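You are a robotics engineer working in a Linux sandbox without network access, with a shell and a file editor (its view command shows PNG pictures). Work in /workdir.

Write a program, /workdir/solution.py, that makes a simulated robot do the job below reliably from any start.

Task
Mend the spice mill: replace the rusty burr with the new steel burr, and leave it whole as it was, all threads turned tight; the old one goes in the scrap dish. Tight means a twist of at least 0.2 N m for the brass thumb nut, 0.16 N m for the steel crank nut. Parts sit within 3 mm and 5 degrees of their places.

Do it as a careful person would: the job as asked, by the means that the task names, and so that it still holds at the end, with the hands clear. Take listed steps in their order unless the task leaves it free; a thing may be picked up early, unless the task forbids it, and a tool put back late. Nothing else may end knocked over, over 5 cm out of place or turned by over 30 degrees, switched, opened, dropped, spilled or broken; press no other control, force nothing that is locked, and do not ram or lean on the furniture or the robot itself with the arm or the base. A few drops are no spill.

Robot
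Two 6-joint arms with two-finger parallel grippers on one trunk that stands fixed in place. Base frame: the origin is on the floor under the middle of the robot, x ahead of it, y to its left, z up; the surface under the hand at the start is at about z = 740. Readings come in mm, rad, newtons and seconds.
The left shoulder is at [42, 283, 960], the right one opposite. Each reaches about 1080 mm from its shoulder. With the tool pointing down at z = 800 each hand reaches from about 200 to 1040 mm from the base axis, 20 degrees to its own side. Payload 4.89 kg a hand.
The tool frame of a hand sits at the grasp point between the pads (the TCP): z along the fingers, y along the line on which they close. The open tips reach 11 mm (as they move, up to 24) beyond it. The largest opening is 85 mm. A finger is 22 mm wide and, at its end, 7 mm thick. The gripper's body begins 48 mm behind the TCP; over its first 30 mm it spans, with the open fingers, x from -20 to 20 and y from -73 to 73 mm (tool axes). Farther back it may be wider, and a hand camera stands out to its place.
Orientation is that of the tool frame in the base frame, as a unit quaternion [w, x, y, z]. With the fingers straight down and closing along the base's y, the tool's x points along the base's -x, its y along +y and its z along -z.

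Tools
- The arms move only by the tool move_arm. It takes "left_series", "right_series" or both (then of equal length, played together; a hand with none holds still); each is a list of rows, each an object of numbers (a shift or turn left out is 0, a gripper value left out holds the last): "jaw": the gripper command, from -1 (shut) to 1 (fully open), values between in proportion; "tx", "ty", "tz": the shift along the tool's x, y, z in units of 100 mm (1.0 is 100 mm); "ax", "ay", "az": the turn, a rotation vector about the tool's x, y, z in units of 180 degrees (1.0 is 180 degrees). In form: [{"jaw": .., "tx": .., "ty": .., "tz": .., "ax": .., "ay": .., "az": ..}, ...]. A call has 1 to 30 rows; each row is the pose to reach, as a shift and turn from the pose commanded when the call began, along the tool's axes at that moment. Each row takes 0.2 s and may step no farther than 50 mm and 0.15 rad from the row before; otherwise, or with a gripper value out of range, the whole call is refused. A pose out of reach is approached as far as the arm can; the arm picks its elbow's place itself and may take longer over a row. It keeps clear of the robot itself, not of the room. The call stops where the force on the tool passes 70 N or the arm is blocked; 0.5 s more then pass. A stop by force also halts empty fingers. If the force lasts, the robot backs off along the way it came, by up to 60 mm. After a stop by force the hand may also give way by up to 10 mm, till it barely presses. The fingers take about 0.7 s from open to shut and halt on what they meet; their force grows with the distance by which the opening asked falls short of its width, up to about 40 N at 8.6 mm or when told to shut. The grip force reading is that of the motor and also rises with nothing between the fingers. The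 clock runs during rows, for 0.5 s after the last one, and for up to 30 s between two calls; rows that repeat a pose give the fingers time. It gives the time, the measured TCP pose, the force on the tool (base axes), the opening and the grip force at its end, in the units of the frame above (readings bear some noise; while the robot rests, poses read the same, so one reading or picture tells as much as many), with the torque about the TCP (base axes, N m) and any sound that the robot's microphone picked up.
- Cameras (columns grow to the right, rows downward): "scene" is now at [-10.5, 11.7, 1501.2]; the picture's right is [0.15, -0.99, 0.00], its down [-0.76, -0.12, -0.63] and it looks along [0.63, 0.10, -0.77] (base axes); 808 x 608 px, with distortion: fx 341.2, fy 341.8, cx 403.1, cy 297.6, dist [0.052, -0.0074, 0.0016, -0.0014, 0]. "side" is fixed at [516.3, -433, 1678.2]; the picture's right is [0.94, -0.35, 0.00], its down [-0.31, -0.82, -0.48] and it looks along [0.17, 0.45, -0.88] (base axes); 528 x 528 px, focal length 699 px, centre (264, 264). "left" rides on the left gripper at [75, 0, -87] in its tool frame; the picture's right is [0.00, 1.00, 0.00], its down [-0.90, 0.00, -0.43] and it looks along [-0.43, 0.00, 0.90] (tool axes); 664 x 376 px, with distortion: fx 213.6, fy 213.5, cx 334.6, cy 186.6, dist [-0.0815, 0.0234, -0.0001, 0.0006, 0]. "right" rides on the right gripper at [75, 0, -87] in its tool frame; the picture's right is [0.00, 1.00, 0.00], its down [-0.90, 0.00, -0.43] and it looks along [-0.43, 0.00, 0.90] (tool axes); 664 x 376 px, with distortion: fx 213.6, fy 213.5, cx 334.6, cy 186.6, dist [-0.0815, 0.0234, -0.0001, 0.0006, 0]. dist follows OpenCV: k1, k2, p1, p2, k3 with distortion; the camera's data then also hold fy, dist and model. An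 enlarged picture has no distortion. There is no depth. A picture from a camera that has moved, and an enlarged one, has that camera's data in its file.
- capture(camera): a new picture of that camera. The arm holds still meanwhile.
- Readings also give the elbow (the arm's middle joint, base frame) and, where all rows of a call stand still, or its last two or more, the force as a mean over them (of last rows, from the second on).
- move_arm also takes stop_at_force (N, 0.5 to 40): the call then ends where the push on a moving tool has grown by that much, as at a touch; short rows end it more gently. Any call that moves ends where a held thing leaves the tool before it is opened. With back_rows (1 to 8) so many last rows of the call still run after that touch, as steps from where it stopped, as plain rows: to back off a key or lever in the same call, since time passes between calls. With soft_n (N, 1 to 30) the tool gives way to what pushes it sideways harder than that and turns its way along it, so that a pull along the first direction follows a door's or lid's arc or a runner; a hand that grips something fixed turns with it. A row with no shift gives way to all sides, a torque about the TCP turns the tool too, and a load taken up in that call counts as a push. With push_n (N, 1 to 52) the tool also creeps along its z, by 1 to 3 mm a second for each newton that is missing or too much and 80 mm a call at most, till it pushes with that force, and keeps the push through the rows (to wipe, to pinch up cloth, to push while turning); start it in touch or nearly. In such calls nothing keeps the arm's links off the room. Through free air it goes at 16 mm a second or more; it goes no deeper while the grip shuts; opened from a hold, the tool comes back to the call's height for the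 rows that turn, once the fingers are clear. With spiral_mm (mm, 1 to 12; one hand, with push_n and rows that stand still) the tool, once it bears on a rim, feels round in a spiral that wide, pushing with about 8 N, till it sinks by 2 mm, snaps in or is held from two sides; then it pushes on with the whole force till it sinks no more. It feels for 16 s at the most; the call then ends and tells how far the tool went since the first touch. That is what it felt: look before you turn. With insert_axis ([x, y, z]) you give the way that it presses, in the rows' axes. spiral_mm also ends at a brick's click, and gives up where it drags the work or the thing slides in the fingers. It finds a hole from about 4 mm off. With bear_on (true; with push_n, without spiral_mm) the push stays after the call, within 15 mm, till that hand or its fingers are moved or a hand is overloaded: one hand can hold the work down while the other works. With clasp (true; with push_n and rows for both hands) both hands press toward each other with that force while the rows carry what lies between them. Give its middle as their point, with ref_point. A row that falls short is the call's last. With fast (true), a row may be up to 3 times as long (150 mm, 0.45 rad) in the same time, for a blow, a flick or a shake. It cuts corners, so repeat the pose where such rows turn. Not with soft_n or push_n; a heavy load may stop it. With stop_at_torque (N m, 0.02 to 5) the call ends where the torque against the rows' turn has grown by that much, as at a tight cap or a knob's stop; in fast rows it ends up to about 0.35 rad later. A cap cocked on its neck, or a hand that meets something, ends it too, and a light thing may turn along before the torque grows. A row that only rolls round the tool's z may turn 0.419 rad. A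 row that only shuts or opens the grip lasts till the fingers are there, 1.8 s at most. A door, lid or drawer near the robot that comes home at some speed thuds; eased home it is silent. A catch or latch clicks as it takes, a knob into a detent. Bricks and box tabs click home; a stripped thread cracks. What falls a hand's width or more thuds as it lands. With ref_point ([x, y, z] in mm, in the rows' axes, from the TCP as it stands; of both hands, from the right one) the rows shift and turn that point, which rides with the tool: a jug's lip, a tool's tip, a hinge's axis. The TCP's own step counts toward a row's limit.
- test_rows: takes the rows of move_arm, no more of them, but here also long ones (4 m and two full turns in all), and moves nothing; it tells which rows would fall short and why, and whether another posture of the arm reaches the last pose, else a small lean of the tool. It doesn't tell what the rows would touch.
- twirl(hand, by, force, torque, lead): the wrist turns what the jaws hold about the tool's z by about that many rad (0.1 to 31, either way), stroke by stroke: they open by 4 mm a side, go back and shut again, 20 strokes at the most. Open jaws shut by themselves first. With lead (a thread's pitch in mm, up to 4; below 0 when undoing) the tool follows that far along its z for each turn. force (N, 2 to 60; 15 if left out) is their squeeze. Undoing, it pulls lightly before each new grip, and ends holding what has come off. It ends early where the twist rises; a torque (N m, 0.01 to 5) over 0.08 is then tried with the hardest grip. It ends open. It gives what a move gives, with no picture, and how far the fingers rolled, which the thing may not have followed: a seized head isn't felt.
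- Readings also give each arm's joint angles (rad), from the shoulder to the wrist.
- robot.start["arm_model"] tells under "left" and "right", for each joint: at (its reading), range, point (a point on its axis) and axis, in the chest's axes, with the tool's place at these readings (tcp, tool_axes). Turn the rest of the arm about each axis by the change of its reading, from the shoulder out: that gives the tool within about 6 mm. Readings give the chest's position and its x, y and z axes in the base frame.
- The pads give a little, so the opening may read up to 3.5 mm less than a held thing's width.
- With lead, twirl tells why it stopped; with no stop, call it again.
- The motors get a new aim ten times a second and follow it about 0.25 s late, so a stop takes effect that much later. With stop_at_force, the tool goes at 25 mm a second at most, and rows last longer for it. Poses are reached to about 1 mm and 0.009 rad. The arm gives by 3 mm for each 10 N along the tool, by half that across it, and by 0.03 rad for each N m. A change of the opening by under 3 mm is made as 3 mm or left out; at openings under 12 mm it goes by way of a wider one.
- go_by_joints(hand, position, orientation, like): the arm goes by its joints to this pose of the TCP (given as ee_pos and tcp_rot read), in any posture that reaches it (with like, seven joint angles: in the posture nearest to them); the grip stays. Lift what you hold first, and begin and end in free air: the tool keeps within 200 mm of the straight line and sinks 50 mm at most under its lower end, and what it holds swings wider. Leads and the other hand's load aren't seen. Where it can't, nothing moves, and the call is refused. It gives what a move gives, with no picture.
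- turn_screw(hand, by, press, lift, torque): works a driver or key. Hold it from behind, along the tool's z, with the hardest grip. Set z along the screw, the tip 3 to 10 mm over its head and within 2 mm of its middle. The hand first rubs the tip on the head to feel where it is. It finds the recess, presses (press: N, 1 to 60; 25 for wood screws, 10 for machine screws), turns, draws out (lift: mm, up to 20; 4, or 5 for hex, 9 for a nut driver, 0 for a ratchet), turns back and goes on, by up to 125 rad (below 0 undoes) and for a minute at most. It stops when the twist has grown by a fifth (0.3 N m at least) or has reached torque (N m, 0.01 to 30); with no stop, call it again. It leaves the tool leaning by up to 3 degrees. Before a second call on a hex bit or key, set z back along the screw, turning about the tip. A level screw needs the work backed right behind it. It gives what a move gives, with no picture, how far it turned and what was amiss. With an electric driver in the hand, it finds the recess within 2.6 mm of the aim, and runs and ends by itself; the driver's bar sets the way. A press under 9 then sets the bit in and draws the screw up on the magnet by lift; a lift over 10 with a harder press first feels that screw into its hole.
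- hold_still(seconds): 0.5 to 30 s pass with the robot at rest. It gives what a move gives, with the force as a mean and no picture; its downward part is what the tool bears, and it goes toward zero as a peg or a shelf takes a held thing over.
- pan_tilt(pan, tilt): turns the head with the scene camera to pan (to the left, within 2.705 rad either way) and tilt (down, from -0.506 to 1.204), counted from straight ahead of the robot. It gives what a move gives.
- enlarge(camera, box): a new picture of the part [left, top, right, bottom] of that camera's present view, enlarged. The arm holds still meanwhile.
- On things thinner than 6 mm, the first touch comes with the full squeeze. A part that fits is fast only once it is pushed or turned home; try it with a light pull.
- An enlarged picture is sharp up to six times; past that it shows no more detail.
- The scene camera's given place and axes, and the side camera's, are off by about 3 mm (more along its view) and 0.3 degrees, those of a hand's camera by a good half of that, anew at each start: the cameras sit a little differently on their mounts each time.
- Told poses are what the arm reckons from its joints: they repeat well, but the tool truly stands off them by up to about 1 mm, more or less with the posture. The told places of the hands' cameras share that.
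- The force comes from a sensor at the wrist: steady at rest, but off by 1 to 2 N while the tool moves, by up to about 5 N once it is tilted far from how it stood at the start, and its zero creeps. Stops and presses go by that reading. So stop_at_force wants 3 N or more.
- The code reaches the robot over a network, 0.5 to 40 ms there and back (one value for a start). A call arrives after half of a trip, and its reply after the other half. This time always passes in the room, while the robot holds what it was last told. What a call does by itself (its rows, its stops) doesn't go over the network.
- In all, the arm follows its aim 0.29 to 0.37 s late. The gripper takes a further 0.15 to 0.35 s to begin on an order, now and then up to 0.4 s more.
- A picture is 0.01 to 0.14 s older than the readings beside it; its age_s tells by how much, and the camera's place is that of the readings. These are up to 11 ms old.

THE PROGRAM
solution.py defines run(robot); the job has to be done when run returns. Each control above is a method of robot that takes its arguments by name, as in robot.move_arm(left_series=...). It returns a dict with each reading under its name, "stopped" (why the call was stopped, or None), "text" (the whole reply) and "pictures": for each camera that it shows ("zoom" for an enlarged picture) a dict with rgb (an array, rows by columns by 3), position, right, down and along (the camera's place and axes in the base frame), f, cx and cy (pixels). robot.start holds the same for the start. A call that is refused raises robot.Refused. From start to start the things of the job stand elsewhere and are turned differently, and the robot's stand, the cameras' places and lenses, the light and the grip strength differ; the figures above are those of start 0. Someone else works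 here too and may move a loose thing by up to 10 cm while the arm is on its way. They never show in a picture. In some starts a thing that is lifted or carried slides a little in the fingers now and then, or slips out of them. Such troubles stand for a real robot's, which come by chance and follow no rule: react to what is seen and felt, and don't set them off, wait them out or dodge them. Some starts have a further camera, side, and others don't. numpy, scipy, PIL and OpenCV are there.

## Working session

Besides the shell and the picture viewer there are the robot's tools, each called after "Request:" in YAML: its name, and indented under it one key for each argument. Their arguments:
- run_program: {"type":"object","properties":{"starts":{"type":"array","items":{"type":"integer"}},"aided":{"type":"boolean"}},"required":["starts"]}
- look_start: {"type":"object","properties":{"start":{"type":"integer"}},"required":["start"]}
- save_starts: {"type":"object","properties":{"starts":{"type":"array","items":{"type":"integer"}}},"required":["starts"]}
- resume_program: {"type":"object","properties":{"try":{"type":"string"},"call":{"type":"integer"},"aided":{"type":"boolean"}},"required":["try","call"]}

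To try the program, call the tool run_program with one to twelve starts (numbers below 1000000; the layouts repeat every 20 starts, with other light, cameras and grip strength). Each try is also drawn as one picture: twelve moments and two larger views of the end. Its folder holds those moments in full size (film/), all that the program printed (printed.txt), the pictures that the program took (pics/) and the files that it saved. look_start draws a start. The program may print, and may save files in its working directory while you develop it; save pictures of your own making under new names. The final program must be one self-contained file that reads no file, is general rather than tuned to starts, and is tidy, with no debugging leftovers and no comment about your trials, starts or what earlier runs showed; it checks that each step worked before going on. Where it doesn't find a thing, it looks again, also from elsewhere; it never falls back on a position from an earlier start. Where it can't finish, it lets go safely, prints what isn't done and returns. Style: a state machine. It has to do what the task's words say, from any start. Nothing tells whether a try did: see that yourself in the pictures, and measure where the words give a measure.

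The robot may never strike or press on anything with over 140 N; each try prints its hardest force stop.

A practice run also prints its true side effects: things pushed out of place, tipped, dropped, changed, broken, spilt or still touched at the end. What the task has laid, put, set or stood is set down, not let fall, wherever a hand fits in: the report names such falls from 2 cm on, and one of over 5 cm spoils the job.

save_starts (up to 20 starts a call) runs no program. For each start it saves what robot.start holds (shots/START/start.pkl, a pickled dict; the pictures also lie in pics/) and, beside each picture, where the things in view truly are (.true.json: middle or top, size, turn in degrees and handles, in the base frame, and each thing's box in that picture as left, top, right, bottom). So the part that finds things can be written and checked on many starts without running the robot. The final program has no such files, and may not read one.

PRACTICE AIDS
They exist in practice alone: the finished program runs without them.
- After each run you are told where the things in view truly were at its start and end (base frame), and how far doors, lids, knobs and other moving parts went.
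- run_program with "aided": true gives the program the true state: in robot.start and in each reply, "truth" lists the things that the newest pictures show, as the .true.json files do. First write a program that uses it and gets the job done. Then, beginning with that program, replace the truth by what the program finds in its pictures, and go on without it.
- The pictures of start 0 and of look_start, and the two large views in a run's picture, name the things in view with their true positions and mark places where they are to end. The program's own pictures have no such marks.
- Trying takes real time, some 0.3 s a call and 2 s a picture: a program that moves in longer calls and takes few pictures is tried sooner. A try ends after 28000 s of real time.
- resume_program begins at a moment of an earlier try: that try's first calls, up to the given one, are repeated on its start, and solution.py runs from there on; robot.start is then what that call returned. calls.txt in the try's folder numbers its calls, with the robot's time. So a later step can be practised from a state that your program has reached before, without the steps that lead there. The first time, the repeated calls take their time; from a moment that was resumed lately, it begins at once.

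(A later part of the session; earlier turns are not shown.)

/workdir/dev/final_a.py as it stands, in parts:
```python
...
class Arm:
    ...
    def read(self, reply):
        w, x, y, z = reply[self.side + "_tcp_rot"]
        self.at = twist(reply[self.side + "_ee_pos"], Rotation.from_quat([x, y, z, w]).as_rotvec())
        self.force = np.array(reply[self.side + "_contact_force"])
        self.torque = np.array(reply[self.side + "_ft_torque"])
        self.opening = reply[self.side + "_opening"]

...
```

```bash
cd /workdir && cat dev/build.sh && ls dev/parts && dev/build.sh final && wc -l solution.py && python3 -c "import ast;ast.parse(open('solution.py').read())" && grep -n -i -E "debug|_DROP|_RESUME|open\(|imwrite|pickle|truth|trial" solution.py | head -20; diff dev/final_a.py solution.py
```

```text
#!/bin/bash
# build.sh [final | extra python line for the debug tail]
cd /workdir
if [ "$1" == final ]; then cat dev/parts/*.py > solution.py; else cat dev/parts/*.py dev/debug_tail.py > solution.py; echo "$1" >> solution.py; fi
python3 -c "import ast;ast.parse(open('/workdir/solution.py').read())" && wc -l solution.py
10_geometry.py
20_models.py
30_vision.py
40_arm.py
50_world.py
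55_workplace.py
60_job.py
2104 solution.py
2104 solution.py
964c964
<         self.hopper = Part("hopper", HOPPER, HOPPER[:2], pose(z=PLATE_TOP), 68,
---
>         self.hopper = Part("hopper", HOPPER, HOPPER[:2], pose(z=PLATE_TOP), 71,
2000c2000,2001
<             borne += bool(arm.turn(-1.0, opening=0, rate=0.06, stop_at_torque=part.torque + margin))
---
>             stop = arm.turn(-1.0, opening=0, rate=0.06, stop_at_torque=part.torque + margin)
>             borne += "torque" in (stop or "")
```

Request:
run_program:
  starts: [99,100,101,102,103,104,105,106,107,108,109,110]
  aided: false

```text
start 99: the program ran to its end; ended at 918 s after 345 calls; force stops 0; side effects: none; picture: runs/056_start99/film.png
truly, at the start (base frame, mm): wooden spice mill middle [433.0, 130.0, 836.0], turned -84.0 degrees; steel burr middle [563.0, 321.0, 778.0], turned -13.0 degrees; copper hopper middle [433.0, 130.0, 873.0], turned -39.0 degrees; mill crank middle [408.0, 99.0, 925.0], turned -129.0 degrees; brass thumb nut middle [370.0, 182.0, 853.0], turned -84.0 degrees; brass thumb nut middle [497.0, 78.0, 853.0], turned -84.0 degrees; steel crank nut middle [433.0, 130.0, 927.0], turned -84.0 degrees; rusty burr middle [433.0, 130.0, 880.0], turned -129.0 degrees; spice scrap top [546.0, -43.0, 744.0], turned -96.0 degrees; spare part board middle [533.0, 440.0, 750.0], turned -67.0 degrees; scrap dish middle [546.0, -43.0, 752.0], turned -96.0 degrees; spice mill drawer middle [409.0, 127.0, 774.0], slid to 0.0 (shut 0.0, open 70.0); spice mill leaflet middle [800.0, 105.0, 873.0], turned -95.0 degrees
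truly, at the end (base frame, mm): wooden spice mill middle [432.0, 129.0, 836.0], turned -84.0 degrees; steel burr middle [432.0, 129.0, 880.0], turned -129.0 degrees; copper hopper middle [433.0, 129.0, 873.0], turned -40.0 degrees; mill crank middle [408.0, 99.0, 925.0], turned -129.0 degrees; brass thumb nut middle [369.0, 181.0, 853.0], turned 177.0 degrees; brass thumb nut middle [496.0, 78.0, 853.0], turned -110.0 degrees; steel crank nut middle [432.0, 129.0, 927.0], turned -132.0 degrees; rusty burr middle [548.0, -42.0, 782.0], turned -38.0 degrees; spice scrap top [546.0, -43.0, 744.0], turned -96.0 degrees; striped t-shirt middle [624.0, 726.0, 771.0], its own corners (two of the hem, then the upper outer ends) [[658.0, 698.0, 742.0], [600.0, 709.0, 741.0], [538.0, 694.0, 741.0], [672.0, 763.0, 741.0]], the middle of its top edge [560.0, 745.0, 759.0], 20% lying open; spare part board middle [533.0, 440.0, 750.0], turned -67.0 degrees
truly, parts that move: spice mill drawer slides from 0 (shut) to 70 (open) mm: 0 at the start, 0 to 0 on the way, 0 at the end
crank: it slipped out of the fingers
The mill is mended.

start 100: the program ran to its end; ended at 930 s after 348 calls; force stops 0; side effects: none; picture: runs/056_start100/film.png
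truly, at the start (base frame, mm): wooden spice mill middle [527.0, 77.0, 836.0], turned -109.0 degrees; steel burr middle [571.0, 326.0, 778.0], turned -26.0 degrees; copper hopper middle [527.0, 77.0, 873.0], turned -64.0 degrees; mill crank middle [492.0, 61.0, 925.0], turned -154.0 degrees; brass thumb nut middle [491.0, 151.0, 853.0], turned -109.0 degrees; brass thumb nut middle [562.0, 3.0, 853.0], turned -109.0 degrees; steel crank nut middle [527.0, 77.0, 927.0], turned -109.0 degrees; rusty burr middle [527.0, 77.0, 880.0], turned -154.0 degrees; spice scrap top [656.0, -152.0, 744.0], turned -90.0 degrees; scrap dish middle [656.0, -152.0, 752.0], turned -90.0 degrees; spice mill drawer middle [504.0, 85.0, 774.0], slid to 0.0 (shut 0.0, open 70.0)
truly, at the end (base frame, mm): wooden spice mill middle [525.0, 77.0, 836.0], turned -109.0 degrees; steel burr middle [525.0, 77.0, 880.0], turned 116.0 degrees; copper hopper middle [525.0, 77.0, 873.0], turned -64.0 degrees; mill crank middle [490.0, 60.0, 925.0], turned -154.0 degrees; brass thumb nut middle [489.0, 151.0, 853.0], turned -135.0 degrees; brass thumb nut middle [560.0, 3.0, 853.0], turned 166.0 degrees; steel crank nut middle [525.0, 77.0, 927.0], turned 180.0 degrees; rusty burr middle [657.0, -153.0, 782.0], turned 39.0 degrees; spice scrap top [656.0, -152.0, 744.0], turned -90.0 degrees
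truly, parts that move: spice mill drawer slides from 0 (shut) to 70 (open) mm: 0 at the start, 0 to 0 on the way, 0 at the end
crank: it slipped out of the fingers
The mill is mended.

start 101: the program ran to its end; ended at 893 s after 341 calls; force stops 0; side effects: none; picture: runs/056_start101/film.png
truly, at the start (base frame, mm): wooden spice mill middle [551.0, 7.0, 836.0], turned -146.0 degrees; steel burr middle [755.0, 264.0, 778.0], turned 161.0 degrees; copper hopper middle [551.0, 7.0, 873.0], turned -101.0 degrees; mill crank middle [512.0, 14.0, 925.0], turned 169.0 degrees; brass thumb nut middle [566.0, 87.0, 853.0], turned -146.0 degrees; brass thumb nut middle [536.0, -74.0, 853.0], turned -146.0 degrees; steel crank nut middle [551.0, 7.0, 927.0], turned -146.0 degrees; rusty burr middle [551.0, 7.0, 880.0], turned 169.0 degrees; spice scrap top [715.0, -249.0, 744.0], turned -78.0 degrees; scrap dish middle [715.0, -249.0, 752.0], turned -78.0 degrees; spice mill drawer middle [537.0, 27.0, 774.0], slid to 0.0 (shut 0.0, open 70.0); spare part board middle [677.0, 257.0, 750.0], turned -91.0 degrees
truly, at the end (base frame, mm): wooden spice mill middle [552.0, 11.0, 836.0], turned -146.0 degrees; steel burr middle [553.0, 11.0, 880.0], turned -11.0 degrees; copper hopper middle [552.0, 12.0, 873.0], turned -101.0 degrees; mill crank middle [514.0, 18.0, 925.0], turned 169.0 degrees; brass thumb nut middle [567.0, 92.0, 853.0], turned 148.0 degrees; brass thumb nut middle [537.0, -69.0, 853.0], turned 130.0 degrees; steel crank nut middle [552.0, 11.0, 927.0], turned 164.0 degrees; rusty burr middle [717.0, -250.0, 782.0], turned -20.0 degrees; spice scrap top [715.0, -249.0, 744.0], turned -78.0 degrees
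truly, parts that move: spice mill drawer slides from 0 (shut) to 70 (open) mm: 0 at the start, 0 to 0 on the way, 0 at the end
The mill is mended.

start 102: the program ran to its end; ended at 845 s after 325 calls; force stops 0; side effects: none; picture: runs/056_start102/film.png
truly, at the start (base frame, mm): wooden spice mill middle [382.0, 7.0, 836.0], turned -103.0 degrees; steel burr middle [548.0, 340.0, 786.0], turned -117.0 degrees; copper hopper middle [382.0, 7.0, 873.0], turned -58.0 degrees; mill crank middle [349.0, -14.0, 925.0], turned -148.0 degrees; brass thumb nut middle [339.0, 76.0, 853.0], turned -103.0 degrees; brass thumb nut middle [426.0, -63.0, 853.0], turned -103.0 degrees; steel crank nut middle [382.0, 7.0, 927.0], turned -103.0 degrees; rusty burr middle [382.0, 7.0, 880.0], turned -148.0 degrees; spice scrap top [574.0, -188.0, 744.0], turned -90.0 degrees; spare part board middle [534.0, 289.0, 750.0], turned -101.0 degrees
truly, at the end (base frame, mm): wooden spice mill middle [383.0, 8.0, 836.0], turned -103.0 degrees; steel burr middle [384.0, 9.0, 880.0], turned 32.0 degrees; copper hopper middle [384.0, 8.0, 873.0], turned -58.0 degrees; mill crank middle [351.0, -12.0, 925.0], turned -147.0 degrees; brass thumb nut middle [339.0, 78.0, 853.0], turned 126.0 degrees; brass thumb nut middle [427.0, -61.0, 853.0], turned -171.0 degrees; steel crank nut middle [383.0, 8.0, 927.0], turned -157.0 degrees; rusty burr middle [576.0, -190.0, 782.0], turned 34.0 degrees; spice scrap top [574.0, -188.0, 744.0], turned -90.0 degrees; striped t-shirt middle [624.0, 626.0, 771.0], its own corners (two of the hem, then the upper outer ends) [[658.0, 598.0, 742.0], [600.0, 609.0, 741.0], [538.0, 594.0, 741.0], [672.0, 663.0, 741.0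]], the middle of its top edge [560.0, 645.0, 759.0], 20% lying open
truly, parts that move: spice mill drawer slides from 0 (shut) to 70 (open) mm: 0 at the start, 0 to 0 on the way, 0 at the end
The mill is mended.

start 103: the program ran to its end; ended at 941 s after 350 calls; force stops 0; side effects: none; picture: runs/056_start103/film.png
truly, at the start (base frame, mm): wooden spice mill middle [620.0, 241.0, 836.0], turned -67.0 degrees; steel burr middle [668.0, 515.0, 786.0], turned 79.0 degrees; copper hopper middle [620.0, 241.0, 873.0], turned -22.0 degrees; mill crank middle [606.0, 205.0, 925.0], turned -112.0 degrees; brass thumb nut middle [544.0, 272.0, 853.0], turned -67.0 degrees; brass thumb nut middle [696.0, 211.0, 853.0], turned -67.0 degrees; steel crank nut middle [620.0, 241.0, 927.0], turned -67.0 degrees; rusty burr middle [620.0, 241.0, 880.0], turned -112.0 degrees; spice scrap top [641.0, 27.0, 744.0], turned -116.0 degrees; spare part board middle [668.0, 466.0, 750.0], turned -81.0 degrees
truly, at the end (base frame, mm): wooden spice mill middle [620.0, 242.0, 836.0], turned -67.0 degrees; steel burr middle [621.0, 242.0, 880.0], turned -112.0 degrees; copper hopper middle [621.0, 241.0, 873.0], turned -22.0 degrees; mill crank middle [607.0, 206.0, 925.0], turned -111.0 degrees; brass thumb nut middle [544.0, 272.0, 853.0], turned -132.0 degrees; brass thumb nut middle [697.0, 211.0, 853.0], turned -94.0 degrees; steel crank nut middle [620.0, 242.0, 927.0], turned -149.0 degrees; rusty burr middle [640.0, 26.0, 782.0], turned 53.0 degrees; spice scrap top [641.0, 27.0, 744.0], turned -116.0 degrees
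truly, parts that move: spice mill drawer slides from 0 (shut) to 70 (open) mm: 0 at the start, 0 to 0 on the way, 0 at the end
The mill is mended.

start 104: the program ran to its end; ended at 842 s after 325 calls; force stops 0; side effects: none; picture: runs/056_start104/film.png
truly, at the start (base frame, mm): wooden spice mill middle [512.0, 100.0, 836.0], turned -102.0 degrees; steel burr middle [679.0, 407.0, 786.0], turned 111.0 degrees; copper hopper middle [512.0, 100.0, 873.0], turned -57.0 degrees; mill crank middle [479.0, 78.0, 925.0], turned -147.0 degrees; brass thumb nut middle [467.0, 168.0, 853.0], turned -102.0 degrees; brass thumb nut middle [557.0, 31.0, 853.0], turned -102.0 degrees; steel crank nut middle [512.0, 100.0, 927.0], turned -102.0 degrees; rusty burr middle [512.0, 100.0, 880.0], turned -147.0 degrees; spice scrap top [722.0, -65.0, 744.0], turned -61.0 degrees; spare part board middle [710.0, 441.0, 750.0], turned -101.0 degrees
truly, at the end (base frame, mm): wooden spice mill middle [512.0, 99.0, 836.0], turned -102.0 degrees; steel burr middle [513.0, 99.0, 880.0], turned -147.0 degrees; copper hopper middle [513.0, 98.0, 873.0], turned -57.0 degrees; mill crank middle [480.0, 77.0, 925.0], turned -147.0 degrees; brass thumb nut middle [467.0, 168.0, 853.0], turned 174.0 degrees; brass thumb nut middle [558.0, 30.0, 853.0], turned -179.0 degrees; steel crank nut middle [512.0, 99.0, 927.0], turned -176.0 degrees; rusty burr middle [722.0, -65.0, 782.0], turned 41.0 degrees; spice scrap top [722.0, -65.0, 744.0], turned -61.0 degrees
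truly, parts that move: spice mill drawer slides from 0 (shut) to 70 (open) mm: 0 at the start, 0 to 0 on the way, 0 at the end
The mill is mended.

start 105: the program ran to its end; ended at 857 s after 337 calls; force stops 0; side effects: none; picture: runs/056_start105/film.png
truly, at the start (base frame, mm): wooden spice mill middle [531.0, 49.0, 836.0], turned -66.0 degrees; steel burr middle [686.0, 281.0, 782.0], turned -130.0 degrees; copper hopper middle [531.0, 49.0, 873.0], turned -21.0 degrees; mill crank middle [517.0, 13.0, 925.0], turned -111.0 degrees; brass thumb nut middle [454.0, 79.0, 853.0], turned -66.0 degrees; brass thumb nut middle [607.0, 20.0, 853.0], turned -66.0 degrees; steel crank nut middle [531.0, 49.0, 927.0], turned -66.0 degrees; rusty burr middle [531.0, 49.0, 880.0], turned -111.0 degrees; spice scrap top [649.0, -164.0, 744.0], turned -125.0 degrees; scrap dish middle [649.0, -164.0, 752.0], turned -125.0 degrees; spice mill drawer middle [509.0, 39.0, 774.0], slid to 0.0 (shut 0.0, open 70.0)
truly, at the end (base frame, mm): wooden spice mill middle [530.0, 49.0, 836.0], turned -66.0 degrees; steel burr middle [531.0, 49.0, 880.0], turned 159.0 degrees; copper hopper middle [531.0, 48.0, 873.0], turned -21.0 degrees; mill crank middle [516.0, 13.0, 925.0], turned -112.0 degrees; brass thumb nut middle [454.0, 78.0, 853.0], turned -103.0 degrees; brass thumb nut middle [607.0, 19.0, 853.0], turned -108.0 degrees; steel crank nut middle [530.0, 49.0, 927.0], turned 165.0 degrees; rusty burr middle [649.0, -168.0, 782.0], turned -23.0 degrees; spice scrap top [649.0, -164.0, 744.0], turned -125.0 degrees
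truly, parts that move: spice mill drawer slides from 0 (shut) to 70 (open) mm: 0 at the start, 0 to 0 on the way, 0 at the end
The mill is mended.

start 106: the program ran to its end; ended at 934 s after 371 calls; force stops 0; side effects: none; picture: runs/056_start106/film.png
truly, at the start (base frame, mm): wooden spice mill middle [434.0, 55.0, 836.0], turned -124.0 degrees; steel burr middle [707.0, 353.0, 753.0], turned -100.0 degrees; copper hopper middle [434.0, 55.0, 873.0], turned -79.0 degrees; mill crank middle [396.0, 47.0, 925.0], turned -169.0 degrees; brass thumb nut middle [418.0, 135.0, 853.0], turned -124.0 degrees; brass thumb nut middle [450.0, -26.0, 853.0], turned -124.0 degrees; steel crank nut middle [434.0, 55.0, 927.0], turned -124.0 degrees; rusty burr middle [434.0, 55.0, 880.0], turned -169.0 degrees; spice scrap top [600.0, -156.0, 744.0], turned -68.0 degrees; spare part board middle [599.0, 406.0, 750.0], turned -94.0 degrees; scrap dish middle [600.0, -156.0, 752.0], turned -68.0 degrees; spice mill drawer middle [414.0, 68.0, 774.0], slid to 0.0 (shut 0.0, open 70.0)
truly, at the end (base frame, mm): wooden spice mill middle [433.0, 55.0, 836.0], turned -124.0 degrees; steel burr middle [433.0, 56.0, 880.0], turned -79.0 degrees; copper hopper middle [432.0, 56.0, 873.0], turned -79.0 degrees; mill crank middle [395.0, 48.0, 925.0], turned -169.0 degrees; brass thumb nut middle [417.0, 136.0, 853.0], turned -162.0 degrees; brass thumb nut middle [449.0, -25.0, 853.0], turned -179.0 degrees; steel crank nut middle [433.0, 55.0, 927.0], turned 179.0 degrees; rusty burr middle [595.0, -153.0, 782.0], turned -12.0 degrees; spice scrap top [600.0, -156.0, 744.0], turned -68.0 degrees; striped t-shirt middle [674.0, 676.0,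 771.0], its own corners (two of the hem, then the upper outer ends) [[708.0, 648.0, 742.0], [650.0, 659.0, 741.0], [588.0, 644.0, 741.0], [722.0, 713.0, 741.0]], the middle of its top edge [610.0, 695.0, 759.0], 20% lying open
truly, parts that move: spice mill drawer slides from 0 (shut) to 70 (open) mm: 0 at the start, 0 to 0 on the way, 0 at the end
The mill is mended.

start 107: the program ran to its end; ended at 839 s after 323 calls; force stops 0; side effects: none; picture: runs/056_start107/film.png
truly, at the start (base frame, mm): wooden spice mill middle [477.0, 116.0, 836.0], turned -151.0 degrees; steel burr middle [681.0, 408.0, 786.0], turned -46.0 degrees; copper hopper middle [477.0, 116.0, 873.0], turned -106.0 degrees; mill crank middle [440.0, 127.0, 925.0], turned 164.0 degrees; brass thumb nut middle [500.0, 195.0, 853.0], turned -151.0 degrees; brass thumb nut middle [454.0, 37.0, 853.0], turned -151.0 degrees; steel crank nut middle [477.0, 116.0, 927.0], turned -151.0 degrees; rusty burr middle [477.0, 116.0, 880.0], turned 164.0 degrees; spice scrap top [683.0, -100.0, 744.0], turned -86.0 degrees; spice mill drawer middle [465.0, 137.0, 774.0], slid to 0.0 (shut 0.0, open 70.0)
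truly, at the end (base frame, mm): wooden spice mill middle [476.0, 115.0, 836.0], turned -152.0 degrees; steel burr middle [476.0, 115.0, 880.0], turned -19.0 degrees; copper hopper middle [476.0, 116.0, 873.0], turned -107.0 degrees; mill crank middle [439.0, 127.0, 925.0], turned 161.0 degrees; brass thumb nut middle [500.0, 194.0, 853.0], turned -172.0 degrees; brass thumb nut middle [453.0, 37.0, 853.0], turned 139.0 degrees; steel crank nut middle [476.0, 115.0, 927.0], turned 140.0 degrees; rusty burr middle [677.0, -100.0, 782.0], turned 62.0 degrees; spice scrap top [683.0, -100.0, 744.0], turned -86.0 degrees
truly, parts that move: spice mill drawer slides from 0 (shut) to 70 (open) mm: 0 at the start, 0 to 0 on the way, 0 at the end
The mill is mended.

start 108: the program ran to its end; ended at 850 s after 322 calls; force stops 0; side effects: none; picture: runs/056_start108/film.png
truly, at the start (base frame, mm): wooden spice mill middle [601.0, 231.0, 836.0], turned -98.0 degrees; steel burr middle [544.0, 519.0, 778.0], turned -140.0 degrees; copper hopper middle [601.0, 231.0, 873.0], turned -53.0 degrees; mill crank middle [570.0, 208.0, 925.0], turned -143.0 degrees; brass thumb nut middle [551.0, 297.0, 853.0], turned -98.0 degrees; brass thumb nut middle [651.0, 166.0, 853.0], turned -98.0 degrees; steel crank nut middle [601.0, 231.0, 927.0], turned -98.0 degrees; rusty burr middle [601.0, 231.0, 880.0], turned -143.0 degrees; spice scrap top [638.0, -32.0, 744.0], turned -99.0 degrees; spare part board middle [602.0, 409.0, 750.0], turned -74.0 degrees; spice mill drawer middle [577.0, 235.0, 774.0], slid to 0.0 (shut 0.0, open 70.0); scrap dish middle [638.0, -32.0, 752.0], turned -99.0 degrees
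truly, at the end (base frame, mm): wooden spice mill middle [603.0, 231.0, 836.0], turned -98.0 degrees; steel burr middle [603.0, 231.0, 880.0], turned 126.0 degrees; copper hopper middle [603.0, 231.0, 873.0], turned -54.0 degrees; mill crank middle [571.0, 209.0, 925.0], turned -144.0 degrees; brass thumb nut middle [554.0, 297.0, 853.0], turned 164.0 degrees; brass thumb nut middle [652.0, 165.0, 853.0], turned -155.0 degrees; steel crank nut middle [603.0, 231.0, 927.0], turned 176.0 degrees; rusty burr middle [639.0, -34.0, 782.0], turned -87.0 degrees; spice scrap top [638.0, -32.0, 744.0], turned -99.0 degrees
truly, parts that move: spice mill drawer slides from 0 (shut) to 70 (open) mm: 0 at the start, 0 to 0 on the way, 0 at the end
The mill is mended.

start 109: the program ran to its end; ended at 991 s after 433 calls; force stops 0; side effects: none; picture: runs/056_start109/film.png
truly, at the start (base frame, mm): wooden spice mill middle [432.0, 5.0, 836.0], turned -116.0 degrees; steel burr middle [608.0, 369.0, 778.0], turned -11.0 degrees; copper hopper middle [432.0, 5.0, 873.0], turned -71.0 degrees; mill crank middle [396.0, -8.0, 925.0], turned -161.0 degrees; brass thumb nut middle [406.0, 83.0, 853.0], turned -116.0 degrees; brass thumb nut middle [459.0, -72.0, 853.0], turned -116.0 degrees; steel crank nut middle [432.0, 5.0, 927.0], turned -116.0 degrees; rusty burr middle [432.0, 5.0, 880.0], turned -161.0 degrees; spice scrap top [558.0, -203.0, 744.0], turned -93.0 degrees; scrap dish middle [558.0, -203.0, 752.0], turned -93.0 degrees; spare part board middle [574.0, 233.0, 750.0], turned -55.0 degrees
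truly, at the end (base frame, mm): wooden spice mill middle [432.0, 4.0, 836.0], turned -116.0 degrees; steel burr middle [433.0, 4.0, 880.0], turned 110.0 degrees; copper hopper middle [433.0, 4.0, 873.0], turned -71.0 degrees; mill crank middle [396.0, -10.0, 926.0], turned -160.0 degrees; brass thumb nut middle [405.0, 81.0, 853.0], turned 148.0 degrees; brass thumb nut middle [459.0, -73.0, 853.0], turned -139.0 degrees; steel crank nut middle [626.0, 90.0, 747.0], turned -161.0 degrees; rusty burr middle [554.0, -202.0, 782.0], turned 32.0 degrees; spice scrap top [558.0, -203.0, 744.0], turned -93.0 degrees; striped t-shirt middle [624.0, 626.0, 771.0], its own corners (two of the hem, then the upper outer ends) [[658.0, 598.0, 742.0], [600.0, 609.0, 741.0], [538.0, 594.0, 741.0], [672.0, 663.0, 741.0]], the middle of its top edge [560.0, 645.0, 759.0], 20% lying open
truly, parts that move: spice mill drawer slides from 0 (shut) to 70 (open) mm: 0 at the start, 0 to 0 on the way, 0 at the end
hopper: it slipped out of the fingers
crank: it isn't down on its seat
crank: it isn't down on its seat
crank: it isn't down on its seat
crank: it isn't down on its seat
crank: it isn't down on its seat
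crank: it isn't down on its seat
crank: it isn't down on its seat
crank: it isn't down on its seat
crank: it isn't down on its seat
crank: it isn't down on its seat
crank: it isn't down on its seat
Stopped: it isn't down on its seat
Not done: crank fitted to the mill
Not done: steel crank nut fitted to the mill

start 110: the program ran to its end; ended at 830 s after 322 calls; force stops 0; side effects: none; picture: runs/056_start110/film.png
truly, at the start (base frame, mm): wooden spice mill middle [626.0, 115.0, 836.0], turned -137.0 degrees; steel burr middle [649.0, 474.0, 786.0], turned 121.0 degrees; copper hopper middle [626.0, 115.0, 873.0], turned -92.0 degrees; mill crank middle [587.0, 117.0, 925.0], turned 178.0 degrees; brass thumb nut middle [629.0, 197.0, 853.0], turned -137.0 degrees; brass thumb nut middle [623.0, 33.0, 853.0], turned -137.0 degrees; steel crank nut middle [626.0, 115.0, 927.0], turned -137.0 degrees; rusty burr middle [626.0, 115.0, 880.0], turned 178.0 degrees; spice scrap top [673.0, -90.0, 744.0], turned -99.0 degrees; scrap dish middle [673.0, -90.0, 752.0], turned -99.0 degrees; spice mill drawer middle [610.0, 133.0, 774.0], slid to 0.0 (shut 0.0, open 70.0); spare part board middle [618.0, 442.0, 750.0], turned -68.0 degrees
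truly, at the end (base frame, mm): wooden spice mill middle [626.0, 114.0, 836.0], turned -137.0 degrees; steel burr middle [627.0, 113.0, 880.0], turned 178.0 degrees; copper hopper middle [626.0, 113.0, 873.0], turned -92.0 degrees; mill crank middle [588.0, 115.0, 925.0], turned 178.0 degrees; brass thumb nut middle [630.0, 196.0, 853.0], turned 151.0 degrees; brass thumb nut middle [623.0, 32.0, 853.0], turned 166.0 degrees; steel crank nut middle [626.0, 114.0, 927.0], turned 171.0 degrees; rusty burr middle [674.0, -89.0, 782.0], turned 72.0 degrees; spice scrap top [673.0, -90.0, 744.0], turned -99.0 degrees; spare part board middle [618.0, 442.0, 750.0], turned -68.0 degrees
truly, parts that move: spice mill drawer slides from 0 (shut) to 70 (open) mm: 0 at the start, 0 to 0 on the way, 0 at the end
The mill is mended.
```

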